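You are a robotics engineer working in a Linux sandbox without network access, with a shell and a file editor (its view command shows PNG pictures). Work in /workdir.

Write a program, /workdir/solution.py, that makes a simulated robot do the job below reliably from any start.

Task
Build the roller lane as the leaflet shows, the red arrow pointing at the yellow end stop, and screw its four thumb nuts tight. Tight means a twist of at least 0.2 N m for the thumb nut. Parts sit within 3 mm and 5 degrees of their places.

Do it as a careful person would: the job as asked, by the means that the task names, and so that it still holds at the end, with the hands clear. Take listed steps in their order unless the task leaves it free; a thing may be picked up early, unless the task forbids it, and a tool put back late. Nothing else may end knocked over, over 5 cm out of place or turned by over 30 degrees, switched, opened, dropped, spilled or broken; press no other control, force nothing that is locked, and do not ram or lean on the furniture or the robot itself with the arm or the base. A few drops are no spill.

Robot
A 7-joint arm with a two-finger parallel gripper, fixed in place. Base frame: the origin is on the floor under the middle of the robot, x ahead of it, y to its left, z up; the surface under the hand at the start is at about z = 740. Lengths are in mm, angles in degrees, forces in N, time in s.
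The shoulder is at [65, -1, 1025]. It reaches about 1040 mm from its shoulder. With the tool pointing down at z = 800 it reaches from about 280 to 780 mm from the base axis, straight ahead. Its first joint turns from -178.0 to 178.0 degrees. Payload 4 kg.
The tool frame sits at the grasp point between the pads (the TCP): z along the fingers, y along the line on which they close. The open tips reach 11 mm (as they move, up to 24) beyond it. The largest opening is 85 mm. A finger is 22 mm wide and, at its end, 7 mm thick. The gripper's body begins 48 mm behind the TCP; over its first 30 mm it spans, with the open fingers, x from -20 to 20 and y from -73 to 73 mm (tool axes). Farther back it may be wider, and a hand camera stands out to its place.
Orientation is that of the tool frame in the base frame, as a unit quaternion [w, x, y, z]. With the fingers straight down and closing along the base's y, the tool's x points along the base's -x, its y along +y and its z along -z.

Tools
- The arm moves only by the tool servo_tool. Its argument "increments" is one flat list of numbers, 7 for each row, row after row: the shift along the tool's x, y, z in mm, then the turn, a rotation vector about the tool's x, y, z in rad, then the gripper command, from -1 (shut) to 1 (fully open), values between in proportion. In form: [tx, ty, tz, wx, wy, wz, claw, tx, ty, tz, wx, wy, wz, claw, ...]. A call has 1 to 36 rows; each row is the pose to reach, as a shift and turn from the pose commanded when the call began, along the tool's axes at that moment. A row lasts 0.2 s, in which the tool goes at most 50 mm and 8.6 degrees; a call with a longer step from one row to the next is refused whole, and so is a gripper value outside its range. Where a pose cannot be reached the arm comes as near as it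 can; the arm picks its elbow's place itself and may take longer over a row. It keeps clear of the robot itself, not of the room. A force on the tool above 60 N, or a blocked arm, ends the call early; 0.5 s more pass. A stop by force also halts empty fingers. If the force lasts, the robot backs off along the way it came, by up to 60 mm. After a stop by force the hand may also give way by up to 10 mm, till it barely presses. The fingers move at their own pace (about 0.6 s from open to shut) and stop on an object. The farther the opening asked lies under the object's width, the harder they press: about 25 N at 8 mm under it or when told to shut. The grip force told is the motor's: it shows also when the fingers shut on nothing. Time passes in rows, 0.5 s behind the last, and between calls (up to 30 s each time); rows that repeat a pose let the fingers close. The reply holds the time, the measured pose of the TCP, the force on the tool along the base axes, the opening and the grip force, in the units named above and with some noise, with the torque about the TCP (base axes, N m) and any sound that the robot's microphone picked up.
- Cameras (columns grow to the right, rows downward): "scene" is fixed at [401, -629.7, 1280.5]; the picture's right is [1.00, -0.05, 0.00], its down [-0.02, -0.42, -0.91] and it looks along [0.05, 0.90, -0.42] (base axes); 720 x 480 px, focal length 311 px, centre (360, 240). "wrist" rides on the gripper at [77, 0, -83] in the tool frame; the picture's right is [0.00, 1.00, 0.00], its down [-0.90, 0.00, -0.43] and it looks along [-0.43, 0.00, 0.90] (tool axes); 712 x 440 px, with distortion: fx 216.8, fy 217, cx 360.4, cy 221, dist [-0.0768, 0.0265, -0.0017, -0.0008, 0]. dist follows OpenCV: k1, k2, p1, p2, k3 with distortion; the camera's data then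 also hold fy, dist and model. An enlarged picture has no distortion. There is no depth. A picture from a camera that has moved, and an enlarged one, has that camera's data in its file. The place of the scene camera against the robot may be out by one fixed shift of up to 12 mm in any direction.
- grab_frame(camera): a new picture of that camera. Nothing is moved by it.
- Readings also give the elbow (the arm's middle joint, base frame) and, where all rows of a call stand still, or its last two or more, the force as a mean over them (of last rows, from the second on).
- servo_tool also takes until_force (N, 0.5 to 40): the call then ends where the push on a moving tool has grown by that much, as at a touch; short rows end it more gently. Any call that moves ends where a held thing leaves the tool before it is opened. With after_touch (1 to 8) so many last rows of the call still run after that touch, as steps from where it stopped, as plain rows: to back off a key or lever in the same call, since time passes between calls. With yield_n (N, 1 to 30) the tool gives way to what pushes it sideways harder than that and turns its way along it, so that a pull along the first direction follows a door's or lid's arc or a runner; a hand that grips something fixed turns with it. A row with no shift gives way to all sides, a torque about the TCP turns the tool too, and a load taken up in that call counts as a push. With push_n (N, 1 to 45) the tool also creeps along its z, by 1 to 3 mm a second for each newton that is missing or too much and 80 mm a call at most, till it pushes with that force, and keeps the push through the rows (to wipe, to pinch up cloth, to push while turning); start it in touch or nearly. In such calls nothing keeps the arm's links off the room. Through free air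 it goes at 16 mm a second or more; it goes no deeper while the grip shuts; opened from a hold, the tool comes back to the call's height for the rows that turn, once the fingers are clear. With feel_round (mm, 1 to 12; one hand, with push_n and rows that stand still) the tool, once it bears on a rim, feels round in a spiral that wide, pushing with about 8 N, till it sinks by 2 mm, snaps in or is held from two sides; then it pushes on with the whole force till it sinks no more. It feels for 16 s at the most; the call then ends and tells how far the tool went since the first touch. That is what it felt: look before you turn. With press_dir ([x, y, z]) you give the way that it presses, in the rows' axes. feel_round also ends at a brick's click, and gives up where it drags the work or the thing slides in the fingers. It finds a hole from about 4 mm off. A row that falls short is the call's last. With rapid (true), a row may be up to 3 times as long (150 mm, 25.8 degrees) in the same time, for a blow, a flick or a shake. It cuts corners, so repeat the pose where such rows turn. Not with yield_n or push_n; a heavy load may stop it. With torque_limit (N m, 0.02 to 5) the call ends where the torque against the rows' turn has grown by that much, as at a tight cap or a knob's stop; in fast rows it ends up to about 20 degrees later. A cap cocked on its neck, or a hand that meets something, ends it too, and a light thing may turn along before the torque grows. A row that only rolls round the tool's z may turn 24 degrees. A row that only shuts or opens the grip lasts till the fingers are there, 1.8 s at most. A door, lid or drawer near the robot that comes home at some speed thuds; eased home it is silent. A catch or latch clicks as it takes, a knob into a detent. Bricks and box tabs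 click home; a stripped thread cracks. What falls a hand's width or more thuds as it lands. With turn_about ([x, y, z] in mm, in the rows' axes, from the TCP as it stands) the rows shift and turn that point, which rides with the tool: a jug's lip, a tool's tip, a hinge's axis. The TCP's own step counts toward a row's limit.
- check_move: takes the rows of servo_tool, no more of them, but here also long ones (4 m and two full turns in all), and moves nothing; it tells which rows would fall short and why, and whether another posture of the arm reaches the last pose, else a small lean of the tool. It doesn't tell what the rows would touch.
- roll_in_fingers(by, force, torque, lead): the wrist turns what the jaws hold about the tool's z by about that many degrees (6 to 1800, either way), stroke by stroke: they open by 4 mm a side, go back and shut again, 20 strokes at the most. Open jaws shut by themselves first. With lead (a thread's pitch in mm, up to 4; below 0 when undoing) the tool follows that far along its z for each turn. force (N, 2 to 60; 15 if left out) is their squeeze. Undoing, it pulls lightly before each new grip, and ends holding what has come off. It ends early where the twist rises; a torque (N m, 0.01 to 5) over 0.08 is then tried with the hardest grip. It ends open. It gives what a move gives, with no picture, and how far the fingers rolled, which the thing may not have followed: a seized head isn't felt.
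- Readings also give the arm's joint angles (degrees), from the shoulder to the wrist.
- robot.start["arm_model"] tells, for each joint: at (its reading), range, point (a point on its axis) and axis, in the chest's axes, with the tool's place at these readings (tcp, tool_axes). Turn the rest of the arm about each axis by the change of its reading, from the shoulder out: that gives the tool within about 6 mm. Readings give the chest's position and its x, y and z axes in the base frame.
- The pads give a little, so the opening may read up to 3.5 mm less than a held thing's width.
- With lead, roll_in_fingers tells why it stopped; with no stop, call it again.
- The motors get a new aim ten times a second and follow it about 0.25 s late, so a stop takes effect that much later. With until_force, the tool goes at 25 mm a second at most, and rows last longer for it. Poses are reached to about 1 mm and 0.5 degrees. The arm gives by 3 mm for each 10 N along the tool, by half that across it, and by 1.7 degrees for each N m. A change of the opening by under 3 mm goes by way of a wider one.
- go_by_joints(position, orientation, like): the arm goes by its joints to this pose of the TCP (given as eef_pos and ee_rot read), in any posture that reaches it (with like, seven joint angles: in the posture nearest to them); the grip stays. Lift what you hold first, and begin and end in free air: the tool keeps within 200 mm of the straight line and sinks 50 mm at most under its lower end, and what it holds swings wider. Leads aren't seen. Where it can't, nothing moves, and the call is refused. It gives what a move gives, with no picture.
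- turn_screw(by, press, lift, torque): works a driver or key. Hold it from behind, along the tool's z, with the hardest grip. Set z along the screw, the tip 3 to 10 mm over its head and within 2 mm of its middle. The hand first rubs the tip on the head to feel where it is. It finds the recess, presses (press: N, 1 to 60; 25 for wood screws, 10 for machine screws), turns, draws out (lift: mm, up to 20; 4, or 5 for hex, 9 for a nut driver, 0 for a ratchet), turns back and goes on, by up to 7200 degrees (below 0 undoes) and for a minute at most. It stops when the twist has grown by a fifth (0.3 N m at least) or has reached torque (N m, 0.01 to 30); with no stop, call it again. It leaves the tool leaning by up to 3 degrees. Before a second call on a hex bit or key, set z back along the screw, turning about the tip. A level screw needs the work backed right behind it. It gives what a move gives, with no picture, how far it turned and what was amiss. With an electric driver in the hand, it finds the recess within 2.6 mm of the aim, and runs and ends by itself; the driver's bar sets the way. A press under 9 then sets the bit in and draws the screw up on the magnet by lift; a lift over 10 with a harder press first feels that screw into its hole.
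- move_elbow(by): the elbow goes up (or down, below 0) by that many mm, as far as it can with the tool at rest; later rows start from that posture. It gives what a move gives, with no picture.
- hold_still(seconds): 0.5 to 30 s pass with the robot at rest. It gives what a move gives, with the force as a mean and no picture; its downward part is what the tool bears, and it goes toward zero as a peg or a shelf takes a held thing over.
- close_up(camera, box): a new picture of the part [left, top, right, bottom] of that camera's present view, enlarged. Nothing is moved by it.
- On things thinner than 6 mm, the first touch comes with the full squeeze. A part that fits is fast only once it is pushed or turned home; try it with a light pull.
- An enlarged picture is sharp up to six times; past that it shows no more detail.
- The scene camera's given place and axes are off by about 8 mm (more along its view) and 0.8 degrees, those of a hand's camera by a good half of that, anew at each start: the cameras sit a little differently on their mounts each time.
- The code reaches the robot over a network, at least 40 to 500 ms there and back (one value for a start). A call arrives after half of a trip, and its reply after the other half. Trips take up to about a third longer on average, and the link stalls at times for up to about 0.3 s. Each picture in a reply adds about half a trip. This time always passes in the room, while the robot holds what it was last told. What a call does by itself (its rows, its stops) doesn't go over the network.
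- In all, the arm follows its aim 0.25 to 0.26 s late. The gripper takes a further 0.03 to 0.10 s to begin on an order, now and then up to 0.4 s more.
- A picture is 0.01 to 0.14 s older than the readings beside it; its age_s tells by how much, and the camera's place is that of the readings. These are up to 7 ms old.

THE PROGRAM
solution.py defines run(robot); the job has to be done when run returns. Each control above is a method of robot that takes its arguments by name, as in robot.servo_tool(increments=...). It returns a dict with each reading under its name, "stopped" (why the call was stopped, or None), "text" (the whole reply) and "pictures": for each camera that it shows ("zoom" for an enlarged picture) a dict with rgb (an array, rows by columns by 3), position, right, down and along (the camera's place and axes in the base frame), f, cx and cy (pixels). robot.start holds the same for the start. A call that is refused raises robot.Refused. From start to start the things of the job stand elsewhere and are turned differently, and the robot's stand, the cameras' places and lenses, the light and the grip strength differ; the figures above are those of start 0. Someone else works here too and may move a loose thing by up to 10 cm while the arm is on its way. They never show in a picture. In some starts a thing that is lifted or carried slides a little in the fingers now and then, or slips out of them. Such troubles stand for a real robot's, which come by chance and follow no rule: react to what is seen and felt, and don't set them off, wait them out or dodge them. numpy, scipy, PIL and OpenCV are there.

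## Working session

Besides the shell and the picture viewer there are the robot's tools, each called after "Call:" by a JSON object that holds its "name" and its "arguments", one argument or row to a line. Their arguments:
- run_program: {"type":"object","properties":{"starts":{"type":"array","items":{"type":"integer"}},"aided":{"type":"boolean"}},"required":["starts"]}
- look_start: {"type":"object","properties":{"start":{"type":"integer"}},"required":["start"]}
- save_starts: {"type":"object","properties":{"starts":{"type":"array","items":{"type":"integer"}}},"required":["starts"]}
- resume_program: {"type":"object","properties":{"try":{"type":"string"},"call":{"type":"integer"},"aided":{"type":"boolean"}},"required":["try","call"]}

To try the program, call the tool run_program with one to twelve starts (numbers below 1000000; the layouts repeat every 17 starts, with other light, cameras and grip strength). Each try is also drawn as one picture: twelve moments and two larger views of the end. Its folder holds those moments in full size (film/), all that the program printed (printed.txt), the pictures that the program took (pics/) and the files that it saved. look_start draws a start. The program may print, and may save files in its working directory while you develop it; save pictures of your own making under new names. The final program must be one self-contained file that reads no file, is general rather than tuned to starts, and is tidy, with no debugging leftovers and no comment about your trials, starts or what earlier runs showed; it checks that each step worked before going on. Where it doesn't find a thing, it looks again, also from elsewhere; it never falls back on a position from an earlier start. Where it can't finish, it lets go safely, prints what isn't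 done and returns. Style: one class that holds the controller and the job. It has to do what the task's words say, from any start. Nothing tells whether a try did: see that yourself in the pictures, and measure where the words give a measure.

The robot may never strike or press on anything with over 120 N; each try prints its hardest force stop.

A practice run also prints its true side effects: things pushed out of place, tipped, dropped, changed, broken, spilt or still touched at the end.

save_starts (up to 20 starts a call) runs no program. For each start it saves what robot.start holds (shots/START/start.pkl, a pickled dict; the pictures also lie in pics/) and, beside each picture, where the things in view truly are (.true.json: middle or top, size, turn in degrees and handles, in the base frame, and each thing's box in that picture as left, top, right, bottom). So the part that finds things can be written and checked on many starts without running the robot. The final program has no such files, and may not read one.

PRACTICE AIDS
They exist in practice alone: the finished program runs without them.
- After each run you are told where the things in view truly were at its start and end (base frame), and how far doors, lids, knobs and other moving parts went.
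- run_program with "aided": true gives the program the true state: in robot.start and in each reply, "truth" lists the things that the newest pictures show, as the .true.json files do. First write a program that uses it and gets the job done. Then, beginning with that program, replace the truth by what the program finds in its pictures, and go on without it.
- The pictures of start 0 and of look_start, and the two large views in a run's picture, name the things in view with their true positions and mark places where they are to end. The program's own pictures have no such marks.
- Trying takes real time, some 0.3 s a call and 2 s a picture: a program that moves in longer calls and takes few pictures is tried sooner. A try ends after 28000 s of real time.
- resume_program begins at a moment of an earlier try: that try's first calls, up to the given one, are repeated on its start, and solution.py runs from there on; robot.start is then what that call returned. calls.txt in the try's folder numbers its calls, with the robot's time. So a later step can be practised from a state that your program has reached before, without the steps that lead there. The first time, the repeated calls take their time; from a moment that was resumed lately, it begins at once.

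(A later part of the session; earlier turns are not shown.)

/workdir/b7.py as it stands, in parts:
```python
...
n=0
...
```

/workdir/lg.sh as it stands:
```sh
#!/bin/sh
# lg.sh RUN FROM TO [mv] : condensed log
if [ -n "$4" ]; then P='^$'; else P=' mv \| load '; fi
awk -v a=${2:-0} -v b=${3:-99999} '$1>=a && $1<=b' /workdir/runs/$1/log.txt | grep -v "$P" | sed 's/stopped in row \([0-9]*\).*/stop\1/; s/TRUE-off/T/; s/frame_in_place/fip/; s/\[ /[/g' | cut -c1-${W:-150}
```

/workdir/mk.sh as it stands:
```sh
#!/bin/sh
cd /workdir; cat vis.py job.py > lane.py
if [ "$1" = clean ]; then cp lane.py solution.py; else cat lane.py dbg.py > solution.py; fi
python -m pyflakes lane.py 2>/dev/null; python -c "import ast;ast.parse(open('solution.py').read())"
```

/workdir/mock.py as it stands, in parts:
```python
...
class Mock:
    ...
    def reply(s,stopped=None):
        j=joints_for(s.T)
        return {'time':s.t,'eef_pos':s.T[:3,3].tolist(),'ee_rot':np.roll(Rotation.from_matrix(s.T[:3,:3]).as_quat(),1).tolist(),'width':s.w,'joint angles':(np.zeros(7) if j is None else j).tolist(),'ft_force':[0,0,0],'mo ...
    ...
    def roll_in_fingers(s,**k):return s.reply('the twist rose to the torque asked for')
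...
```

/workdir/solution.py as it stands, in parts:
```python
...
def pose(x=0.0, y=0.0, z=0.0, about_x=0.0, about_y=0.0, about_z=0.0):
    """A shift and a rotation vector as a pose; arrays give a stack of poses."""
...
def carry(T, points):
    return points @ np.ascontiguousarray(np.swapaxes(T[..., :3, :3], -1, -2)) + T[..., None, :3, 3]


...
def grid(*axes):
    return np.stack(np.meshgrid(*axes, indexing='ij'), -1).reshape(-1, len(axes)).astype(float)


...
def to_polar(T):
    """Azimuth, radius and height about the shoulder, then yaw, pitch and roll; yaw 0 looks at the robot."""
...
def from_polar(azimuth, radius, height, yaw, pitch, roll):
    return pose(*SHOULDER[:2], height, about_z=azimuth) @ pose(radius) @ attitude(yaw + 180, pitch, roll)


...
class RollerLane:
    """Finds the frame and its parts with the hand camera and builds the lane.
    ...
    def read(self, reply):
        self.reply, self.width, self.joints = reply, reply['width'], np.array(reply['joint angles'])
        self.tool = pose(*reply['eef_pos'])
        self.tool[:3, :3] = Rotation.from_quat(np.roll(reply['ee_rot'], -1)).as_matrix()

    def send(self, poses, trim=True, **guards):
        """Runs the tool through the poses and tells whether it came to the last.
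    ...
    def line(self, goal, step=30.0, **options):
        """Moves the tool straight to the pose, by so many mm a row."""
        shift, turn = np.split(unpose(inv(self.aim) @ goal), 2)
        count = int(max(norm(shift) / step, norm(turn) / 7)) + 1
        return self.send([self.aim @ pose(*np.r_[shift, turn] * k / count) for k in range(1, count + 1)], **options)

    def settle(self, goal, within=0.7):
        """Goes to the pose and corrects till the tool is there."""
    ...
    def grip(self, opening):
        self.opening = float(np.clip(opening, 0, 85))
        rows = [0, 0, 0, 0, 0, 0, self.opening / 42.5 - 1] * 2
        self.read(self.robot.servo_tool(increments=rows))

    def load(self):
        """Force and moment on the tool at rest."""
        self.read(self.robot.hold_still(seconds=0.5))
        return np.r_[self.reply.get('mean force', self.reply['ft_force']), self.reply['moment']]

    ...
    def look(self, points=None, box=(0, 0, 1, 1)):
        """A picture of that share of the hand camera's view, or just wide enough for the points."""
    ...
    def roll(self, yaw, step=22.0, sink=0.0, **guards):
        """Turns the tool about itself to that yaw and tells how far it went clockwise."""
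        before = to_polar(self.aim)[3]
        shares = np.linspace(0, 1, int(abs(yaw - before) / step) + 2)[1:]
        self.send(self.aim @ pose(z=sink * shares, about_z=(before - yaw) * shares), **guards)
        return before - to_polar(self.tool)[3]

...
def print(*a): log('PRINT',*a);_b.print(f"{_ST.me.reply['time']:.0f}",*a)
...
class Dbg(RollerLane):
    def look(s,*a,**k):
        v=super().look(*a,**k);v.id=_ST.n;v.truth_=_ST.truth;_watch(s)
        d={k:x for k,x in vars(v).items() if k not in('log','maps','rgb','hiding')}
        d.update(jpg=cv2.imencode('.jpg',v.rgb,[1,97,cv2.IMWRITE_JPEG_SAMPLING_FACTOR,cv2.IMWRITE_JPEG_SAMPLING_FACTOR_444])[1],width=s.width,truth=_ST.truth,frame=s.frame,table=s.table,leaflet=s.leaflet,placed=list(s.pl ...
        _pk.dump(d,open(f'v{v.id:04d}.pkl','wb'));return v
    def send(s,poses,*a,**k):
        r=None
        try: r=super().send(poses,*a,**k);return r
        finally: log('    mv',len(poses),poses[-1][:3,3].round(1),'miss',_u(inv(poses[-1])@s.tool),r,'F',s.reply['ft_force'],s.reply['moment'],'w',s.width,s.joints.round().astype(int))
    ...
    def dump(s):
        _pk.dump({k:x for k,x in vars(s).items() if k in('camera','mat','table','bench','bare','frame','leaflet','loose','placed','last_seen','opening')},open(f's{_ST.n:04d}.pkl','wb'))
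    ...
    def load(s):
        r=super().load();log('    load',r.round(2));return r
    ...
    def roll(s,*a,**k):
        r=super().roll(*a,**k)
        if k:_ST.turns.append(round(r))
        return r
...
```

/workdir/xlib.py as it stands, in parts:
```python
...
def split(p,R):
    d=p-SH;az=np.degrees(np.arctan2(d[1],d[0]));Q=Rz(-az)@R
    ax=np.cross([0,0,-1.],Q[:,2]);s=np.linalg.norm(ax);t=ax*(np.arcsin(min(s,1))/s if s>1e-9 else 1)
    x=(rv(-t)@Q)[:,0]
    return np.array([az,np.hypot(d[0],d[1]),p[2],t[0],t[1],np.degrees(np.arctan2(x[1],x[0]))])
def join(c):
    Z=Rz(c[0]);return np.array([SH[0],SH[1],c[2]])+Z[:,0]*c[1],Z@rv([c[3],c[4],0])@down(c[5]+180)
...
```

Call:
{"name": "run_program", "arguments": {
  "starts": [150,151,152,153,154,155,156,157,158,159,160,161],
  "aided": true
}}

```text
start 150: the program ran to its end; ended at 1602 s after 794 calls; force stops 0; side effects: none; picture: runs/027_start150/film.png
truly, at the start (base frame, mm): lane frame middle [453.0, -118.0, 787.0], turned -91.0 degrees; steel roller middle [489.0, -415.0, 760.0], turned 6.0 degrees; steel roller middle [340.0, -432.0, 760.0], turned 6.0 degrees; brake roller middle [390.0, -426.0, 760.0], turned 6.0 degrees; steel roller middle [588.0, -404.0, 760.0], turned 6.0 degrees; steel roller middle [439.0, -421.0, 760.0], turned 6.0 degrees; brake roller middle [539.0, -410.0, 760.0], turned 6.0 degrees; end stop middle [395.0, 377.0, 775.0], turned -89.0 degrees; entry plate middle [456.0, -678.0, 759.0], turned 121.0 degrees; spacer middle [597.0, 81.0, 751.0], turned -124.0 degrees; spacer middle [318.0, -236.0, 751.0], turned 90.0 degrees; keeper strip middle [433.0, 161.0, 756.0], turned 0.0 degrees; guide rail middle [492.0, 459.0, 746.0], turned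 169.0 degrees; spacer middle [603.0, 27.0, 751.0], turned 49.0 degrees; spacer middle [609.0, -211.0, 751.0], turned 111.0 degrees; keeper strip middle [434.0, 209.0, 756.0], turned 0.0 degrees
truly, at the end (base frame, mm): lane frame middle [453.0, -118.0, 787.0], turned -91.0 degrees; steel roller middle [453.0, -188.0, 772.0], turned 89.0 degrees; steel roller middle [457.0, -3.0, 772.0], turned 89.0 degrees; brake roller middle [454.0, -96.0, 772.0], turned 89.0 degrees; steel roller middle [455.0, -49.0, 772.0], turned 89.0 degrees; steel roller middle [453.0, -141.0, 772.0], turned 89.0 degrees; brake roller middle [451.0, -234.0, 772.0], turned 89.0 degrees; end stop middle [451.0, -286.0, 780.0], turned -91.0 degrees; entry plate middle [455.0, 49.0, 764.0], turned -91.0 degrees; spacer middle [533.0, 23.0, 799.0], turned 120.0 degrees; keeper strip middle [531.0, -120.0, 784.0], turned -91.0 degrees; guide rail middle [375.0, -118.0, 816.0], turned 89.0 degrees; keeper strip middle [375.0, -117.0, 784.0], turned -91.0 degrees; guide rail middle [531.0, -120.0, 816.0], turned -91.0 degrees; thumb nut middle [372.0, -260.0, 830.0], turned 148.0 degrees; thumb nut middle [533.0, 23.0, 830.0], turned 86.0 degrees
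1602 The lane is built and its four nuts are tight.

start 151: the program ran to its end; ended at 1751 s after 886 calls; force stops 0; side effects: none; picture: runs/027_start151/film.png
truly, at the start (base frame, mm): lane frame middle [457.0, 5.0, 787.0], turned -88.0 degrees; steel roller middle [550.0, -352.0, 760.0], turned 5.0 degrees; steel roller middle [400.0, -364.0, 760.0], turned 5.0 degrees; brake roller middle [450.0, -360.0, 760.0], turned 5.0 degrees; steel roller middle [649.0, -343.0, 760.0], turned 5.0 degrees; steel roller middle [500.0, -356.0, 760.0], turned 5.0 degrees; brake roller middle [600.0, -348.0, 760.0], turned 5.0 degrees; end stop middle [410.0, 535.0, 775.0], turned -112.0 degrees; entry plate middle [517.0, -533.0, 759.0], turned -54.0 degrees; spacer middle [639.0, 52.0, 751.0], turned -169.0 degrees; spacer middle [302.0, 289.0, 751.0], turned -9.0 degrees; keeper strip middle [488.0, 242.0, 756.0], turned -8.0 degrees; guide rail middle [503.0, 341.0, 758.0], turned -8.0 degrees; spacer middle [303.0, 192.0, 751.0], turned 19.0 degrees; spacer middle [325.0, 103.0, 751.0], turned -178.0 degrees; keeper strip middle [495.0, 290.0, 756.0], turned -8.0 degrees
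truly, at the end (base frame, mm): lane frame middle [457.0, 5.0, 787.0], turned -88.0 degrees; steel roller middle [457.0, -63.0, 772.0], turned 92.0 degrees; steel roller middle [455.0, 121.0, 772.0], turned 92.0 degrees; brake roller middle [457.0, 29.0, 772.0], turned 92.0 degrees; steel roller middle [456.0, 74.0, 772.0], turned 92.0 degrees; steel roller middle [459.0, -17.0, 772.0], turned 92.0 degrees; brake roller middle [461.0, -109.0, 772.0], turned 92.0 degrees; end stop middle [462.0, -162.0, 780.0], turned -88.0 degrees; entry plate middle [453.0, 173.0, 764.0], turned -88.0 degrees; keeper strip middle [536.0, 8.0, 784.0], turned -88.0 degrees; guide rail middle [536.0, 7.0, 816.0], turned -88.0 degrees; keeper strip middle [380.0, 3.0, 784.0], turned -88.0 degrees; guide rail middle [379.0, 3.0, 816.0], turned -88.0 degrees; thumb nut middle [384.0, -140.0, 830.0], turned 122.0 degrees; thumb nut middle [375.0, 146.0, 830.0], turned 8.0 degrees; thumb nut middle [539.0, -135.0, 830.0], turned 110.0 degrees
246 the steel roller slipped out of the fingers
1751 The lane is built and its four nuts are tight.

start 152: the program ran to its end; ended at 1927 s after 898 calls; force stops 0; side effects: none; picture: runs/027_start152/film.png
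truly, at the start (base frame, mm): lane frame middle [415.0, 390.0, 787.0], turned -35.0 degrees; steel roller middle [690.0, 218.0, 760.0], turned 46.0 degrees; steel roller middle [585.0, 111.0, 760.0], turned 46.0 degrees; brake roller middle [620.0, 147.0, 760.0], turned 46.0 degrees; steel roller middle [760.0, 289.0, 760.0], turned 46.0 degrees; steel roller middle [655.0, 182.0, 760.0], turned 46.0 degrees; brake roller middle [725.0, 254.0, 760.0], turned 46.0 degrees; end stop middle [-25.0, 744.0, 775.0], turned -166.0 degrees; entry plate middle [760.0, -5.0, 759.0], turned -141.0 degrees; spacer middle [129.0, 432.0, 751.0], turned -71.0 degrees; spacer middle [218.0, 513.0, 751.0], turned 32.0 degrees; keeper strip middle [228.0, 614.0, 756.0], turned 45.0 degrees; guide rail middle [158.0, 685.0, 758.0], turned 45.0 degrees; spacer middle [259.0, 570.0, 751.0], turned -44.0 degrees; spacer middle [167.0, 466.0, 751.0], turned 177.0 degrees; keeper strip middle [194.0, 648.0, 756.0], turned 45.0 degrees
truly, at the end (base frame, mm): lane frame middle [415.0, 391.0, 787.0], turned -35.0 degrees; steel roller middle [434.0, 379.0, 772.0], turned 145.0 degrees; steel roller middle [322.0, 458.0, 772.0], turned 145.0 degrees; brake roller middle [395.0, 404.0, 772.0], turned 145.0 degrees; steel roller middle [472.0, 351.0, 772.0], turned 145.0 degrees; steel roller middle [360.0, 433.0, 772.0], turned 145.0 degrees; brake roller middle [510.0, 325.0, 772.0], turned 145.0 degrees; end stop middle [552.0, 295.0, 780.0], turned 145.0 degrees; entry plate middle [278.0, 490.0, 764.0], turned -35.0 degrees; spacer middle [343.0, 537.0, 799.0], turned -76.0 degrees; keeper strip middle [460.0, 455.0, 784.0], turned -35.0 degrees; guide rail middle [460.0, 455.0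, 816.0], turned -35.0 degrees; spacer middle [487.0, 245.0, 799.0], turned -79.0 degrees; spacer middle [577.0, 372.0, 799.0], turned 173.0 degrees; keeper strip middle [370.0, 328.0, 784.0], turned -35.0 degrees; guide rail middle [370.0, 327.0, 816.0], turned -35.0 degrees
1927 The lane is built and its four nuts are tight.

start 153: the program ran to its end; ended at 1777 s after 826 calls; force stops 0; side effects: none; picture: runs/027_start153/film.png
truly, at the start (base frame, mm): lane frame middle [535.0, 309.0, 787.0], turned -62.0 degrees; steel roller middle [772.0, 110.0, 760.0], turned 43.0 degrees; steel roller middle [661.0, 8.0, 760.0], turned 43.0 degrees; brake roller middle [698.0, 42.0, 760.0], turned 43.0 degrees; steel roller middle [845.0, 177.0, 760.0], turned 43.0 degrees; steel roller middle [735.0, 76.0, 760.0], turned 43.0 degrees; brake roller middle [809.0, 143.0, 760.0], turned 43.0 degrees; end stop middle [97.0, 635.0, 775.0], turned 117.0 degrees; entry plate middle [880.0, -67.0, 759.0], turned -140.0 degrees; spacer middle [368.0, 161.0, 751.0], turned 170.0 degrees; spacer middle [207.0, 356.0, 751.0], turned 175.0 degrees; keeper strip middle [326.0, 510.0, 756.0], turned 41.0 degrees; guide rail middle [260.0, 585.0, 758.0], turned 41.0 degrees; spacer middle [467.0, 58.0, 751.0], turned -49.0 degrees; spacer middle [371.0, 213.0, 751.0], turned 6.0 degrees; keeper strip middle [295.0, 546.0, 756.0], turned 41.0 degrees
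truly, at the end (base frame, mm): lane frame middle [535.0, 309.0, 787.0], turned -62.0 degrees; steel roller middle [546.0, 289.0, 772.0], turned 118.0 degrees; steel roller middle [481.0, 412.0, 772.0], turned 118.0 degrees; brake roller middle [525.0, 330.0, 772.0], turned 117.0 degrees; steel roller middle [567.0, 248.0, 772.0], turned 118.0 degrees; steel roller middle [504.0, 371.0, 772.0], turned 118.0 degrees; brake roller middle [588.0, 208.0, 772.0], turned 118.0 degrees; end stop middle [613.0, 161.0, 780.0], turned 118.0 degrees; entry plate middle [458.0, 459.0, 764.0], turned -62.0 degrees; spacer middle [538.0, 473.0, 799.0], turned -163.0 degrees; spacer middle [671.0, 219.0, 799.0], turned 145.0 degrees; keeper strip middle [604.0, 346.0, 784.0], turned 118.0 degrees; guide rail middle [603.0, 346.0, 816.0], turned 118.0 degrees; keeper strip middle [466.0, 273.0, 784.0], turned 118.0 degrees; guide rail middle [466.0, 274.0, 816.0], turned 118.0 degrees; thumb nut middle [537.0, 472.0, 830.0], turned 146.0 degrees
1777 The lane is built and its four nuts are tight.

start 154: the program ran to its end; ended at 1617 s after 852 calls; force stops 0; side effects: none; picture: runs/027_start154/film.png
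truly, at the start (base frame, mm): lane frame middle [518.0, -65.0, 787.0], turned 88.0 degrees; steel roller middle [576.0, -391.0, 760.0], turned -15.0 degrees; steel roller middle [431.0, -353.0, 760.0], turned -15.0 degrees; brake roller middle [479.0, -366.0, 760.0], turned -15.0 degrees; steel roller middle [672.0, -416.0, 760.0], turned -15.0 degrees; steel roller middle [527.0, -379.0, 760.0], turned -15.0 degrees; brake roller middle [624.0, -404.0, 760.0], turned -15.0 degrees; end stop middle [428.0, 517.0, 775.0], turned 124.0 degrees; entry plate middle [528.0, -582.0, 759.0], turned 57.0 degrees; spacer middle [283.0, 63.0, 751.0], turned -82.0 degrees; spacer middle [280.0, -93.0, 751.0], turned 113.0 degrees; keeper strip middle [470.0, 180.0, 756.0], turned 3.0 degrees; guide rail middle [466.0, 280.0, 758.0], turned 3.0 degrees; spacer middle [393.0, 34.0, 751.0], turned -50.0 degrees; spacer middle [385.0, 76.0, 751.0], turned -116.0 degrees; keeper strip middle [468.0, 228.0, 756.0], turned 3.0 degrees
truly, at the end (base frame, mm): lane frame middle [518.0, -65.0, 787.0], turned 88.0 degrees; steel roller middle [521.0, -43.0, 772.0], turned 88.0 degrees; steel roller middle [515.0, -181.0, 772.0], turned 88.0 degrees; brake roller middle [517.0, -89.0, 772.0], turned 88.0 degrees; steel roller middle [522.0, 3.0, 772.0], turned 88.0 degrees; steel roller middle [517.0, -135.0, 772.0], turned 88.0 degrees; brake roller middle [523.0, 50.0, 772.0], turned 88.0 degrees; end stop middle [525.0, 102.0, 780.0], turned 88.0 degrees; entry plate middle [513.0, -233.0, 764.0], turned 88.0 degrees; spacer middle [601.0, 74.0, 799.0], turned 51.0 degrees; keeper strip middle [441.0, -63.0, 784.0], turned -92.0 degrees; guide rail middle [440.0, -62.0,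 816.0], turned -92.0 degrees; spacer middle [446.0, 80.0, 799.0], turned -21.0 degrees; spacer middle [436.0, -206.0, 799.0], turned -149.0 degrees; keeper strip middle [597.0, -68.0, 784.0], turned -92.0 degrees; guide rail middle [597.0, -69.0, 816.0], turned -92.0 degrees
125 the entry plate is not where it was seen
1617 The lane is built and its four nuts are tight.

start 155: the program ran to its end; ended at 1893 s after 932 calls; force stops 0; side effects: none; picture: runs/027_start155/film.png
truly, at the start (base frame, mm): lane frame middle [487.0, -184.0, 787.0], turned -82.0 degrees; steel roller middle [490.0, -518.0, 760.0], turned 1.0 degrees; steel roller middle [341.0, -521.0, 760.0], turned 1.0 degrees; brake roller middle [391.0, -520.0, 760.0], turned 1.0 degrees; steel roller middle [590.0, -517.0, 760.0], turned 1.0 degrees; steel roller middle [441.0, -519.0, 760.0], turned 1.0 degrees; brake roller middle [540.0, -518.0, 760.0], turned 1.0 degrees; end stop middle [469.0, 321.0, 775.0], turned -59.0 degrees; entry plate middle [363.0, -716.0, 759.0], turned 48.0 degrees; spacer middle [331.0, -199.0, 751.0], turned 0.0 degrees; spacer middle [314.0, 34.0, 751.0], turned 77.0 degrees; keeper strip middle [527.0, 72.0, 756.0], turned -2.0 degrees; guide rail middle [530.0, 172.0, 758.0], turned -2.0 degrees; spacer middle [344.0, 140.0, 751.0], turned -37.0 degrees; spacer middle [310.0, -64.0, 751.0], turned 69.0 degrees; keeper strip middle [529.0, 120.0, 756.0], turned -2.0 degrees
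truly, at the end (base frame, mm): lane frame middle [487.0, -184.0, 787.0], turned -82.0 degrees; steel roller middle [492.0, -206.0, 772.0], turned 98.0 degrees; steel roller middle [472.0, -70.0, 772.0], turned 98.0 degrees; brake roller middle [484.0, -161.0, 772.0], turned 99.0 degrees; steel roller middle [498.0, -252.0, 772.0], turned 98.0 degrees; steel roller middle [479.0, -116.0, 772.0], turned 98.0 degrees; brake roller middle [504.0, -298.0, 772.0], turned 98.0 degrees; end stop middle [513.0, -350.0, 780.0], turned -82.0 degrees; entry plate middle [464.0, -17.0, 764.0], turned 98.0 degrees; spacer middle [586.0, -314.0, 799.0], turned -52.0 degrees; spacer middle [431.0, -337.0, 799.0], turned 26.0 degrees; keeper strip middle [564.0, -172.0, 784.0], turned -82.0 degrees; guide rail middle [564.0, -173.0, 816.0], turned -81.0 degrees; spacer middle [544.0, -31.0, 799.0], turned -59.0 degrees; keeper strip middle [410.0, -196.0, 784.0], turned -82.0 degrees; guide rail middle [410.0, -195.0, 816.0], turned -82.0 degrees
167 the end stop does not go in
280 the entry plate slipped out of the fingers
532 the steel roller slipped out of the fingers
1893 The lane is built and its four nuts are tight.

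start 156: the program ran to its end; ended at 2045 s after 842 calls; force stops 0; side effects: none; picture: runs/027_start156/film.png
truly, at the start (base frame, mm): lane frame middle [463.0, -169.0, 787.0], turned 89.0 degrees; steel roller middle [494.0, -490.0, 760.0], turned -7.0 degrees; steel roller middle [345.0, -471.0, 760.0], turned -7.0 degrees; brake roller middle [395.0, -477.0, 760.0], turned -7.0 degrees; steel roller middle [750.0, -463.0, 754.0], turned 20.0 degrees; steel roller middle [444.0, -484.0, 760.0], turned -7.0 degrees; brake roller middle [544.0, -496.0, 760.0], turned -7.0 degrees; end stop middle [381.0, 367.0, 775.0], turned 101.0 degrees; entry plate middle [569.0, -643.0, 759.0], turned -83.0 degrees; spacer middle [273.0, -44.0, 751.0], turned 64.0 degrees; spacer middle [320.0, 171.0, 751.0], turned 104.0 degrees; keeper strip middle [511.0, 115.0, 756.0], turned 6.0 degrees; guide rail middle [500.0, 215.0, 758.0], turned 6.0 degrees; spacer middle [303.0, -1.0, 751.0], turned -154.0 degrees; spacer middle [636.0, -58.0, 751.0], turned 77.0 degrees; keeper strip middle [506.0, 163.0, 756.0], turned 6.0 degrees
truly, at the end (base frame, mm): lane frame middle [464.0, -169.0, 787.0], turned 89.0 degrees; steel roller middle [465.0, -146.0, 772.0], turned 89.0 degrees; steel roller middle [462.0, -284.0, 772.0], turned 89.0 degrees; brake roller middle [464.0, -192.0, 772.0], turned 89.0 degrees; steel roller middle [466.0, -100.0, 772.0], turned -92.0 degrees; steel roller middle [464.0, -238.0, 772.0], turned 89.0 degrees; brake roller middle [466.0, -54.0, 772.0], turned 88.0 degrees; end stop middle [469.0, -1.0, 780.0], turned 89.0 degrees; entry plate middle [460.0, -337.0, 764.0], turned -91.0 degrees; spacer middle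 [383.0, -310.0, 799.0], turned -18.0 degrees; keeper strip middle [386.0, -167.0, 784.0], turned -91.0 degrees; guide rail middle [386.0, -167.0, 816.0], turned -91.0 degrees; spacer middle [538.0, -314.0, 799.0], turned 175.0 degrees; keeper strip middle [542.0, -171.0, 784.0], turned -91.0 degrees; guide rail middle [542.0, -171.0, 816.0], turned -91.0 degrees; thumb nut middle [389.0, -24.0, 830.0], turned -58.0 degrees
168 the entry plate is not where it was seen
2045 The lane is built and its four nuts are tight.

start 157: the program ran to its end; ended at 1914 s after 914 calls; force stops 0; side effects: none; picture: runs/027_start157/film.png
truly, at the start (base frame, mm): lane frame middle [463.0, 15.0, 787.0], turned -89.0 degrees; steel roller middle [565.0, -336.0, 760.0], turned -17.0 degrees; steel roller middle [422.0, -291.0, 760.0], turned -17.0 degrees; brake roller middle [470.0, -306.0, 760.0], turned -17.0 degrees; steel roller middle [661.0, -365.0, 760.0], turned -17.0 degrees; steel roller middle [518.0, -321.0, 760.0], turned -17.0 degrees; brake roller middle [613.0, -350.0, 760.0], turned -17.0 degrees; end stop middle [401.0, 476.0, 775.0], turned 75.0 degrees; entry plate middle [442.0, -503.0, 759.0], turned 88.0 degrees; spacer middle [589.0, -21.0, 751.0], turned 49.0 degrees; spacer middle [346.0, -136.0, 751.0], turned 16.0 degrees; keeper strip middle [481.0, 239.0, 756.0], turned 2.0 degrees; guide rail middle [478.0, 339.0, 758.0], turned 2.0 degrees; spacer middle [319.0, 152.0, 751.0], turned -139.0 degrees; spacer middle [306.0, 97.0, 751.0], turned -49.0 degrees; keeper strip middle [480.0, 287.0, 756.0], turned 2.0 degrees
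truly, at the end (base frame, mm): lane frame middle [464.0, 16.0, 787.0], turned -89.0 degrees; steel roller middle [465.0, -7.0, 772.0], turned 91.0 degrees; steel roller middle [464.0, 131.0, 772.0], turned 91.0 degrees; brake roller middle [466.0, 39.0, 772.0], turned 90.0 degrees; steel roller middle [465.0, -53.0, 772.0], turned 90.0 degrees; steel roller middle [463.0, 85.0, 772.0], turned 91.0 degrees; brake roller middle [465.0, -99.0, 772.0], turned 90.0 degrees; end stop middle [464.0, -152.0, 780.0], turned 91.0 degrees; entry plate middle [463.0, 184.0, 764.0], turned 91.0 degrees; keeper strip middle [542.0, 16.0, 784.0], turned 90.0 degrees; guide rail middle [542.0, 17.0, 816.0], turned 91.0 degrees; keeper strip middle [385.0, 14.0, 784.0], turned 91.0 degrees; guide rail middle [386.0, 15.0, 816.0], turned 91.0 degrees; thumb nut middle [384.0, 158.0, 830.0], turned -53.0 degrees; thumb nut middle [387.0, -128.0, 830.0], turned -151.0 degrees; thumb nut middle [540.0, 159.0, 830.0], turned 81.0 degrees
271 the steel roller slipped out of the fingers
1914 The lane is built and its four nuts are tight.

start 158: the program ran to its end; ended at 1561 s after 823 calls; force stops 0; side effects: none; picture: runs/027_start158/film.png
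truly, at the start (base frame, mm): lane frame middle [464.0, 252.0, 787.0], turned -45.0 degrees; steel roller middle [711.0, 66.0, 760.0], turned 57.0 degrees; steel roller middle [595.0, -130.0, 754.0], turned -134.0 degrees; brake roller middle [658.0, -18.0, 760.0], turned 57.0 degrees; steel roller middle [765.0, 150.0, 760.0], turned 57.0 degrees; steel roller middle [684.0, 24.0, 760.0], turned 57.0 degrees; brake roller middle [738.0, 108.0, 760.0], turned 57.0 degrees; end stop middle [159.0, 615.0, 775.0], turned -37.0 degrees; entry plate middle [894.0, -57.0, 759.0], turned -49.0 degrees; spacer middle [6.0, 512.0, 751.0], turned 104.0 degrees; spacer middle [514.0, 451.0, 751.0], turned 35.0 degrees; keeper strip middle [301.0, 444.0, 756.0], turned 45.0 degrees; guide rail middle [207.0, 485.0, 758.0], turned 44.0 degrees; spacer middle [549.0, 341.0, 751.0], turned -49.0 degrees; spacer middle [663.0, 258.0, 751.0], turned -157.0 degrees; keeper strip middle [267.0, 478.0, 756.0], turned 45.0 degrees
truly, at the end (base frame, mm): lane frame middle [464.0, 252.0, 787.0], turned -45.0 degrees; steel roller middle [514.0, 204.0, 772.0], turned 135.0 degrees; steel roller middle [384.0, 334.0, 772.0], turned -44.0 degrees; brake roller middle [448.0, 268.0, 772.0], turned 135.0 degrees; steel roller middle [416.0, 302.0, 772.0], turned 135.0 degrees; steel roller middle [482.0, 237.0, 772.0], turned 135.0 degrees; brake roller middle [546.0, 171.0, 772.0], turned 135.0 degrees; end stop middle [584.0, 134.0, 780.0], turned -45.0 degrees; entry plate middle [346.0, 371.0, 764.0], turned 135.0 degrees; spacer middle [418.0, 409.0, 799.0], turned 59.0 degrees; keeper strip middle [520.0, 308.0, 784.0], turned -45.0 degrees; guide rail middle [519.0, 307.0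, 816.0], turned -45.0 degrees; spacer middle [621.0, 207.0, 799.0], turned -34.0 degrees; spacer middle [511.0, 96.0, 799.0], turned -173.0 degrees; keeper strip middle [410.0, 197.0, 784.0], turned -45.0 degrees; guide rail middle [410.0, 197.0, 816.0], turned -45.0 degrees
1561 The lane is built and its four nuts are tight.

start 159: the program ran to its end; ended at 1911 s after 875 calls; force stops 0; side effects: none; picture: runs/027_start159/film.png
truly, at the start (base frame, mm): lane frame middle [477.0, 367.0, 787.0], turned -44.0 degrees; steel roller middle [705.0, 189.0, 760.0], turned 45.0 degrees; steel roller middle [598.0, 82.0, 760.0], turned 45.0 degrees; brake roller middle [634.0, 118.0, 760.0], turned 45.0 degrees; steel roller middle [775.0, 259.0, 760.0], turned 45.0 degrees; steel roller middle [669.0, 153.0, 760.0], turned 45.0 degrees; brake roller middle [740.0, 224.0, 760.0], turned 45.0 degrees; end stop middle [-1.0, 696.0, 775.0], turned -152.0 degrees; entry plate middle [868.0, 67.0, 759.0], turned -156.0 degrees; spacer middle [327.0, 274.0, 751.0], turned -121.0 degrees; spacer middle [374.0, 296.0, 751.0], turned 138.0 degrees; keeper strip middle [273.0, 583.0, 756.0], turned 44.0 degrees; guide rail middle [548.0, 498.0, 746.0], turned -46.0 degrees; spacer middle [240.0, 422.0, 751.0], turned 150.0 degrees; spacer middle [416.0, 664.0, 751.0], turned 107.0 degrees; keeper strip middle [240.0, 618.0, 756.0], turned 44.0 degrees
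truly, at the end (base frame, mm): lane frame middle [477.0, 367.0, 787.0], turned -44.0 degrees; steel roller middle [494.0, 352.0, 772.0], turned 136.0 degrees; steel roller middle [396.0, 449.0, 772.0], turned 136.0 degrees; brake roller middle [560.0, 286.0, 772.0], turned 135.0 degrees; steel roller middle [527.0, 319.0, 772.0], turned 136.0 degrees; steel roller middle [429.0, 416.0, 772.0], turned 135.0 degrees; brake roller middle [462.0, 383.0, 772.0], turned 136.0 degrees; end stop middle [597.0, 249.0, 780.0], turned 136.0 degrees; entry plate middle [359.0, 485.0, 764.0], turned -44.0 degrees; spacer middle [430.0, 523.0, 799.0], turned -105.0 degrees; spacer middle [634.0, 323.0, 799.0], turned 154.0 degrees; keeper strip middle [533.0, 423.0, 784.0], turned -44.0 degrees; guide rail middle [533.0, 422.0, 816.0], turned -44.0 degrees; spacer middle [525.0, 211.0, 799.0], turned 63.0 degrees; keeper strip middle [423.0, 311.0, 784.0], turned -45.0 degrees; guide rail middle [423.0, 311.0, 816.0], turned -45.0 degrees
351 the hand was stopped on its way
1152 the thumb nut does not go in
1911 The lane is built and its four nuts are tight.

start 160: the program ran to its end; ended at 1984 s after 869 calls; force stops 0; side effects: none; picture: runs/027_start160/film.png
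truly, at the start (base frame, mm): lane frame middle [391.0, 371.0, 787.0], turned -47.0 degrees; steel roller middle [625.0, 179.0, 760.0], turned 50.0 degrees; steel roller middle [529.0, 64.0, 760.0], turned 50.0 degrees; brake roller middle [561.0, 102.0, 760.0], turned 50.0 degrees; steel roller middle [689.0, 256.0, 760.0], turned 50.0 degrees; steel roller middle [593.0, 141.0, 760.0], turned 50.0 degrees; brake roller middle [657.0, 218.0, 760.0], turned 50.0 degrees; end stop middle [51.0, 741.0, 775.0], turned -67.0 degrees; entry plate middle [783.0, 65.0, 759.0], turned 59.0 degrees; spacer middle [164.0, 413.0, 751.0], turned -130.0 degrees; spacer middle [129.0, 437.0, 751.0], turned 132.0 degrees; keeper strip middle [213.0, 581.0, 756.0], turned 45.0 degrees; guide rail middle [142.0, 652.0, 758.0], turned 45.0 degrees; spacer middle [90.0, 453.0, 751.0], turned 47.0 degrees; spacer middle [343.0, 592.0, 751.0], turned 31.0 degrees; keeper strip middle [179.0, 615.0, 756.0], turned 45.0 degrees
truly, at the end (base frame, mm): lane frame middle [391.0, 372.0, 787.0], turned -47.0 degrees; steel roller middle [440.0, 323.0, 772.0], turned 133.0 degrees; steel roller middle [313.0, 456.0, 772.0], turned 133.0 degrees; brake roller middle [375.0, 389.0, 772.0], turned 133.0 degrees; steel roller middle [344.0, 423.0, 772.0], turned 133.0 degrees; steel roller middle [407.0, 356.0, 772.0], turned 133.0 degrees; brake roller middle [471.0, 289.0, 772.0], turned 133.0 degrees; end stop middle [507.0, 250.0, 780.0], turned -47.0 degrees; entry plate middle [277.0, 495.0, 764.0], turned 133.0 degrees; spacer middle [351.0, 530.0, 799.0], turned -57.0 degrees; keeper strip middle [447.0, 425.0, 784.0], turned 133.0 degrees; guide rail middle [448.0, 426.0, 816.0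], turned 133.0 degrees; spacer middle [546.0, 321.0, 799.0], turned 0.0 degrees; spacer middle [432.0, 214.0, 799.0], turned -63.0 degrees; keeper strip middle [334.0, 319.0, 784.0], turned 133.0 degrees; guide rail middle [334.0, 319.0, 816.0], turned 133.0 degrees
1983 The lane is built and its four nuts are tight.

start 161: the program ran to its end; ended at 1568 s after 816 calls; force stops 0; side effects: none; picture: runs/027_start161/film.png
truly, at the start (base frame, mm): lane frame middle [358.0, 332.0, 787.0], turned -45.0 degrees; steel roller middle [658.0, 78.0, 760.0], turned 46.0 degrees; steel roller middle [553.0, -29.0, 760.0], turned 46.0 degrees; brake roller middle [588.0, 6.0, 760.0], turned 46.0 degrees; steel roller middle [849.0, 225.0, 754.0], turned 56.0 degrees; steel roller middle [623.0, 42.0, 760.0], turned 46.0 degrees; brake roller middle [693.0, 113.0, 760.0], turned 46.0 degrees; end stop middle [0.0, 590.0, 775.0], turned -48.0 degrees; entry plate middle [733.0, -25.0, 759.0], turned 141.0 degrees; spacer middle [527.0, 441.0, 751.0], turned -36.0 degrees; spacer middle [140.0, 388.0, 751.0], turned -135.0 degrees; keeper strip middle [204.0, 507.0, 756.0], turned 46.0 degrees; guide rail middle [188.0, 646.0, 758.0], turned 37.0 degrees; spacer middle [528.0, 352.0, 751.0], turned 70.0 degrees; spacer middle [32.0, 476.0, 751.0], turned 55.0 degrees; keeper strip middle [169.0, 541.0, 756.0], turned 46.0 degrees
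truly, at the end (base frame, mm): lane frame middle [358.0, 332.0, 787.0], turned -45.0 degrees; steel roller middle [375.0, 316.0, 772.0], turned 135.0 degrees; steel roller middle [278.0, 415.0, 772.0], turned 135.0 degrees; brake roller middle [440.0, 250.0, 772.0], turned 135.0 degrees; steel roller middle [408.0, 284.0, 772.0], turned -45.0 degrees; steel roller middle [310.0, 381.0, 772.0], turned 135.0 degrees; brake roller middle [342.0, 348.0, 772.0], turned 135.0 degrees; end stop middle [478.0, 214.0, 780.0], turned -45.0 degrees; entry plate middle [241.0, 451.0, 764.0], turned 135.0 degrees; spacer middle [405.0, 176.0, 799.0], turned -51.0 degrees; keeper strip middle [414.0, 388.0, 784.0], turned 135.0 degrees; guide rail middle [414.0, 387.0, 816.0], turned 135.0 degrees; keeper strip middle [303.0, 277.0, 784.0], turned 135.0 degrees; guide rail middle [304.0, 277.0, 816.0], turned 135.0 degrees; thumb nut middle [312.0, 488.0, 830.0], turned -148.0 degrees; thumb nut middle [515.0, 286.0, 830.0], turned -52.0 degrees
1568 The lane is built and its four nuts are tight.
```

```bash
cd /workdir; for s in 150 151 152 153 154 155 156 157 158 159 160 161; do echo "$s: $(grep -h 'tighten' runs/027_start$s/log.txt | awk '{printf "%.2f%s%s ", $3, substr($4,1,1), $5}' | tr -d '[(,') | $(grep -h 'screwed' runs/027_start$s/log.txt | sed 's/.*\[//; s/\]//; s/,//g' | awk '{t=0; for(i=1;i<=NF;i++)t+=$i; printf "%d ", t}')"; done
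```

```text
150: 0.30T25.0 0.40T15.0 0.30F120.0 0.24T2.0 0.30T11.0 0.40F45.0 0.30T11.0 0.40F45.0  | 2167 2164 2174 2161 
151: 0.30T11.0 0.40T9.0 0.30T11.0 0.40T28.0 0.30T11.0 0.40T33.0 0.30T27.0 0.40T15.0  | 2171 2169 2175 2168 
152: 0.30T21.0 0.40T7.0 0.30T11.0 0.40T17.0 0.30T11.0 0.40T27.0 0.30T27.0 0.40T7.0  | 2167 2170 2171 2167 
153: 0.30T11.0 0.40F45.0 0.30T17.0 0.40T28.0 0.30T11.0 0.40T28.0 0.30T48.0 0.40T15.0  | 2180 2176 2170 2167 
154: 0.30T31.0 0.40T1.0 0.30T11.0 0.40T1.0 0.30T17.0 0.40T1.0 0.30T27.0 0.40T9.0  | 2168 2166 2169 2167 
155: 0.30T11.0 0.40T7.0 0.30T48.0 0.40F45.0 0.30T10.0 0.40T10.0 0.30T44.0 0.40T1.0  | 2167 2170 2164 2167 
156: 0.30T39.0 0.40T20.0 0.30F120.0 0.24T2.0 0.30T32.0 0.40F45.0 0.30T11.0 0.40F45.0  | 2171 2186 2164 2174 
157: 0.30T28.0 0.40T9.0 0.30T27.0 0.40T1.0 0.30T11.0 0.40T1.0 0.30T11.0 0.40T15.0  | 2176 2164 2175 2162 
158: 0.30T17.0 0.40T15.0 0.30T11.0 0.40T1.0 0.30T11.0 0.40T1.0 0.30T34.0 0.40T2.0  | 2169 2188 2175 2181 
159: 0.30T11.0 0.40T1.0 0.30T17.0 0.40T15.0 0.30T11.0 0.40T1.0 0.30T17.0 0.40T15.0  | 2166 2168 2164 2167 
160: 0.30F120.0 0.24T66.0 0.30F120.0 0.24F120.0 0.30F120.0 0.24F120.0 0.30T1.0 0.40F45.0 0.30F120.0 0.24T22.0 0.30T32.0 0.40F45.0  | 2180 2179 2172 2169 
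161: 0.30T11.0 0.40T9.0 0.30T11.0 0.40T1.0 0.30T11.0 0.40T11.0 0.30T11.0 0.40T1.0  | 2178 2179 2173 2170 
```

```bash
cd /workdir; W=165 ./lg.sh 027_start155 95 260 | grep -v swing | head -40; echo ======; W=190 ./lg.sh 027_start159 335 356 mv | tail -8; echo =====; W=165 ./lg.sh 027_start159 1085 1215 | grep -v swing | head -30
```

```text
104 locate [46] 0.74 0.96 [468.4 320.4 739.5 30.7] moved [-0.1 -0.2 0. -0. ] T [0.8 0.3 0.5] tilt 0
104 plan [-7. -0. 0.] 32 0
106 locate [46, 48] 0.73 0.92 [468.4 320.3 739.5 30.7] moved [-0.1 -0.1 0. -0. ] T [0.9 0.3 0.5] tilt 0
120 fip 56 True 0.69 [0.4 -0. -0. ]
122 hold 58 0.73 T [0.4 0.2 -12. ] tilt 1 w 5.8
124 ! servo_tool stop13
129 jiggle 9.6 1.3
136 ! servo_tool stop4
138 jiggle 9.9 1.9
145 ! servo_tool stop5
148 jiggle 9.8 2.6
155 ! servo_tool stop5
158 jiggle 9.5 3.4
165 ! servo_tool stop4
167 PRINT the end stop does not go in
174 ! servo_tool stop10
198 study 89 [468. 320.] 160 4s | L0 0.87 c1.0 [470. 320. 0.] t0 R T [0.2 -0.5 0.5] tilt 0
224 study 100 [470. 320.] 20 4s | L0 0.87 c1.0 [470. 320. 0.] t0 R T [0.3 -0.4 0.5] tilt 0
224 PICK end stop call 100
232 locate [102] 0.76 0.90 [469.7 320. 739.5 30.8] moved [0. -0.3 0. 0. ] T [0.2 -0.1 0.5] tilt 0
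232 plan [-7. -0. 0.] 32 0
234 locate [102, 104] 0.73 0.89 [469.7 319.8 739.5 30.8] moved [-0.1 -0.1 0. -0. ] T [0.4 0. 0.5] tilt 0
246 fip 110 True 0.70 [0.5 -0.1 0. ]
248 hold 112 0.70 T [0.2 -0.2 0.2] tilt 1 w 6.3
256 lowered [0] [1.5 -0.7 0. -0.1 -0.3 0.1] 5s
======
345 seen 191 4 0.65 T [0.8 0.2 0. ] tilt 0
345 PICK steel roller call 191
349 mv 21 [1011.2 -73.9 886.4] miss [-441.7 -47.7 -7.7 0.1 0.2 -53.4] False F [-0.5, 0.4, -0.1] [0.01, -0.02, -0.03] w 70.8 [22 75 0 2 0 103 -12]
351 mv 1 [723.3 264.4 909.1] miss [-1.8 -0.3 0.5 -0. 0.3 -0. ] True F [-0.3, -0.4, -0.4] [0.0, 0.01, 0.01] w 70.8 [22 74 3 2 -2 103 -12]
351 PRINT the hand was stopped on its way
352 mv 1 [722. 264.4 908.8] miss [-0.5 -0.1 0.1 -0. 0.1 0. ] True F [-0.5, 0.2, -0.1] [0.02, -0.02, 0.01] w 70.8 [22 74 3 2 -2 103 -12]
355 mv 8 [800. 0. 910.] miss [2.5 1.2 0.4 0.1 -0.4 -0.3] True F [0.0, 0.8, 0.7] [0.0, -0.01, -0.01] w 85.2 [4 64 23 26 -22 82 6]
356 load [0.1 0.01 -0.18 -0.01 -0.01 0. ]
=====
1091 locate [563] 0.75 1.00 [499.3 111.9 740. 0. ] moved [-0.3 0.2 0. 0. ]
1091 plan [1. -0. 0.] 39 0
1093 locate [563, 565] 0.72 1.00 [499.2 111.9 740. 0. ] moved [-0.1 0.1 0. 0. ]
1105 fip 572 True 0.70 [-0.8 1. -0.1]
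1106 hold 574 0.39 w 26.9
1110 ! servo_tool stop6
1113 jiggle 9.2 1.3
1123 jiggle 9.3 1.9
1132 jiggle 9.3 2.6
1142 jiggle 9.3 3.4
1152 PRINT the thumb nut does not go in
1156 ! servo_tool stop17
1182 study 605 [499. 112.] 160 9s | L0 0.94 c1.0 [499. 112. 0.] t0 R | L1 0.67 c0.9 [435. 236. 21.] t15
1210 study 614 [499. 112.] 20 6s | L0 0.89 c1.0 [500. 112. 0.] t0 R
1210 PICK thumb nut call 614
```

```bash
cd /workdir; grep "tighten" runs/027_start160/log.txt runs/027_start150/log.txt runs/027_start156/log.txt | grep False | cut -c6-90; grep -n "roll_in" runs/027_start160/calls.txt | head -3; N=$(grep "roll_in" runs/027_start160/calls.txt | head -1 | cut -d' ' -f1); sed -n "$((N-14)),$((N))p" runs/027_start160/calls.txt | cut -c1-60; T=$(grep "tighten" runs/027_start160/log.txt | head -1 | cut -d' ' -f1); W=190 ./lg.sh 027_start160 $((T-50)) $((T+2)) mv | tail -12; ls runs/027_start160/s0*.pkl | tail -5
```

```text
027_start160/log.txt:1084 tighten 0.30000000000000004 False [(120.0, 3)]
027_start160/log.txt:1343 tighten 0.30000000000000004 False [(120.0, 3)]
027_start160/log.txt:1360 tighten 0.24 False [(120.0, 2)]
027_start160/log.txt:1384 tighten 0.30000000000000004 False [(120.0, 2)]
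027_start160/log.txt:1420 tighten 0.24 False [(120.0, 4)]
027_start160/log.txt:1462 tighten 0.4 False [(45.0, 1)]
027_start160/log.txt:1702 tighten 0.30000000000000004 False [(120.0, 3)]
027_start160/log.txt:1975 tighten 0.4 False [(45.0, 1)]
027_start150/log.txt:1154 tighten 0.30000000000000004 False [(120.0, 3)]
027_start150/log.txt:1383 tighten 0.4 False [(45.0, 1)]
027_start150/log.txt:1595 tighten 0.4 False [(45.0, 1)]
027_start156/log.txt:1501 tighten 0.30000000000000004 False [(120.0, 3)]
027_start156/log.txt:1792 tighten 0.4 False [(45.0, 2)]
027_start156/log.txt:2036 tighten 0.4 False [(45.0, 1)]
553:553 1082.9 s roll_in_fingers
561:561 1108.6 s roll_in_fingers
641:641 1341.7 s roll_in_fingers
539 1028.9 s servo_tool
540 1035.7 s servo_tool
541 1037.2 s servo_tool
542 1042.1 s servo_tool
543 1043.4 s servo_tool
544 1044.8 s servo_tool
545 1046.1 s servo_tool
546 1047.5 s servo_tool
547 1049.5 s servo_tool
548 1056.5 s servo_tool
549 1058.0 s servo_tool
550 1061.7 s servo_tool
551 1063.0 s servo_tool
552 1064.5 s servo_tool
553 1082.9 s roll_in_fingers
1036 mv 28 [350.7 529.7 850.5] miss [-0.8 1.1 0.5 -0.4 0.1 -0.3] True F [-2.6, -2.1, -0.6] [0.02, 0.03, 0.01] w 26.3 [40 60 -53 65 46 75 -136]
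1042 mv 10 [349.7 529.6 850.1] miss [-1.4 -0. -0.3 -0.3 -0.1 0.3] True F [0.2, -0.1, 0.9] [0.04, 0.0, -0.04] w 36.9 [34 74 -83 65 73 91 73]
1043 mv 1 [350.3 529.4 850.9] miss [-0.8 -0.1 0.3 0.1 -0.2 0.2] True F [-1.1, -0.5, 0.4] [-0.01, 0.02, 0.0] w 36.9 [35 74 -83 64 73 91 73]
1045 mv 1 [350.3 529.4 850.9] miss [0.5 0.7 0.1 0.1 -0.2 0.2] True F [-0.2, 0.3, -0.4] [0.02, -0.04, 0.05] w 36.9 [35 74 -83 64 73 91 73]
1046 mv 1 [350.3 529.4 850.9] miss [0.3 -0.6 0.2 0.1 0.3 -0.5] True F [-0.3, 0.2, -0.1] [0.01, 0.01, 0.01] w 36.9 [34 74 -83 64 72 91 74]
1048 mv 1 [350.3 529.4 850.9] miss [0.5 0.5 0.1 0.1 -0.2 0.2] True F [0.3, -0.5, 0.5] [0.0, 0.0, 0.01] w 36.9 [35 74 -83 64 72 91 73]
1050 ! servo_tool stop26
1056 mv 28 [350. 529.8 850.2] miss [1.8 -0.1 0. -0.1 -0. -20.1] False F [0.4, -0.7, -0.3] [0.03, -0.02, 0.07] w 25.9 [38 62 -58 65 50 77 -119]
1062 mv 7 [351.3 528.6 850.2] miss [-0.1 0. 0.4 -0.1 0.1 -0. ] True F [-0.3, 0.0, -0.3] [-0.03, -0.04, 0.01] w 36.7 [34 72 -80 65 70 89 24]
1063 mv 1 [350.3 529.4 850.9] miss [-0. -0.2 -0.1 -0.1 -0.1 0.1] True F [0.1, 0.3, 0.1] [0.0, 0.01, -0.01] w 36.7 [35 72 -80 65 70 89 24]
1084 tighten 0.30000000000000004 False [(120.0, 3)]
runs/027_start160/s0433.pkl
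runs/027_start160/s0474.pkl
runs/027_start160/s0563.pkl
runs/027_start160/s0681.pkl
runs/027_start160/s0772.pkl
```

```bash
cd /workdir; cat > exp8.py <<'E'


def run(robot):
    r=robot.grab_frame(camera='wrist');st={**robot.start,**r}
    class P:
        start=st;Refused=robot.Refused
        def __getattr__(s,k):return getattr(robot,k)
    me=RollerLane(P());c=to_polar(me.tool)[:3];me.opening=38.;L=open('log.txt','w');n=[0]
    def log(*a): print(*a,file=L,flush=True)
    def photo():
        me.grip(39);me.roll(60);me.settle(from_polar(*c,60,0,0),0.5);me.load()
        v=me.look(carry(me.tool,grid([-16,16],[-16,16],[5,20])));import pickle
        pickle.dump(dict(rgb=v.rgb,told=v.told,f=v.f,centre=v.centre,tool=me.tool),open(f'n{n[0]:02d}.pkl','wb'));n[0]+=1
    def rif(force,t,by=120):
        me.grip(22);o=robot.roll_in_fingers(by=by,force=force,torque=t,lead=1.0);me.read(o);me.aim=me.tool
        log(n[0],'rif',force,t,o.get('fingers rolled'),o.get('strokes'),o['stopped'],[l for l in o['text'].split('\n') if 'sound' in l or 'heard' in l])
        if n[0]==1:log(o['text'])
        photo()
    def own(t,step):
        me.grip(0);g=me.reply['grasp_force'];a=me.roll(-20,step,torque_limit=t);log(n[0],'own',t,step,round(a),g,me.width,me.reply['stopped'],me.reply['moment']);photo()
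    def curve():
        me.grip(0);out=[]
        for k in range(24):
            me.send([me.aim@pose(about_z=2.0)],trim=False);out.append(f"{60-to_polar(me.tool)[3]:.0f}:{me.reply['moment'][2]:.2f}")
        log(n[0],'curve',me.reply['grasp_force'],' '.join(out));photo()
    photo()
    rif(15,.24);rif(15,.3);rif(60,.3);rif(60,.3);rif(60,.4);rif(40,.3);curve()
    own(.25,2);own(.3,2);own(.3,8);own(.4,2);own(.4,8);own(.5,20);rif(60,.5)
    me.line(pose(z=60)@me.aim,10)
E
./mk.sh clean; cat exp8.py >> solution.py; grep -l "n0\|n{" *.py | head
```

```text
dbg.py
exp4.py
exp7.py
exp8.py
solution.py
```

Call:
{"name": "resume_program", "arguments": {
  "try": "027_start160",
  "call": 551,
  "aided": true
}}

```text
start 160: the program ran to its end; ended at 1409 s after 148 calls; force stops 0; side effects: none; picture: runs/028_start160/film.png
truly, at the start (base frame, mm): lane frame middle [391.0, 371.0, 787.0], turned -47.0 degrees; steel roller middle [625.0, 179.0, 760.0], turned 50.0 degrees; steel roller middle [529.0, 64.0, 760.0], turned 50.0 degrees; brake roller middle [561.0, 102.0, 760.0], turned 50.0 degrees; steel roller middle [689.0, 256.0, 760.0], turned 50.0 degrees; steel roller middle [593.0, 141.0, 760.0], turned 50.0 degrees; brake roller middle [657.0, 218.0, 760.0], turned 50.0 degrees; end stop middle [51.0, 741.0, 775.0], turned -67.0 degrees; entry plate middle [783.0, 65.0, 759.0], turned 59.0 degrees; spacer middle [164.0, 413.0, 751.0], turned -130.0 degrees; spacer middle [129.0, 437.0, 751.0], turned 132.0 degrees; keeper strip middle [213.0, 581.0, 756.0], turned 45.0 degrees; guide rail middle [142.0, 652.0, 758.0], turned 45.0 degrees; spacer middle [90.0, 453.0, 751.0], turned 47.0 degrees; spacer middle [343.0,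 592.0, 751.0], turned 31.0 degrees; keeper strip middle [179.0, 615.0, 756.0], turned 45.0 degrees
truly, at the end (base frame, mm): lane frame middle [391.0, 372.0, 787.0], turned -47.0 degrees; steel roller middle [440.0, 323.0, 772.0], turned 133.0 degrees; steel roller middle [313.0, 456.0, 772.0], turned 133.0 degrees; brake roller middle [375.0, 389.0, 772.0], turned 133.0 degrees; steel roller middle [344.0, 423.0, 772.0], turned 133.0 degrees; steel roller middle [407.0, 356.0, 772.0], turned 133.0 degrees; brake roller middle [471.0, 289.0, 772.0], turned 133.0 degrees; end stop middle [506.0, 250.0, 780.0], turned -47.0 degrees; entry plate middle [277.0, 495.0, 764.0], turned 133.0 degrees; spacer middle [350.0, 530.0, 799.0], turned -57.0 degrees; spacer middle [237.0, 423.0, 799.0], turned 115.0 degrees; keeper strip middle [447.0, 425.0, 784.0], turned 133.0 degrees; guide rail middle [448.0, 425.0, 816.0], turned 133.0 degrees; keeper strip middle [334.0, 319.0, 784.0], turned 133.0 degrees; guide rail middle [334.0, 319.0, 816.0], turned 133.0 degrees; thumb nut middle [350.0, 529.0, 830.0], turned 95.0 degrees
```

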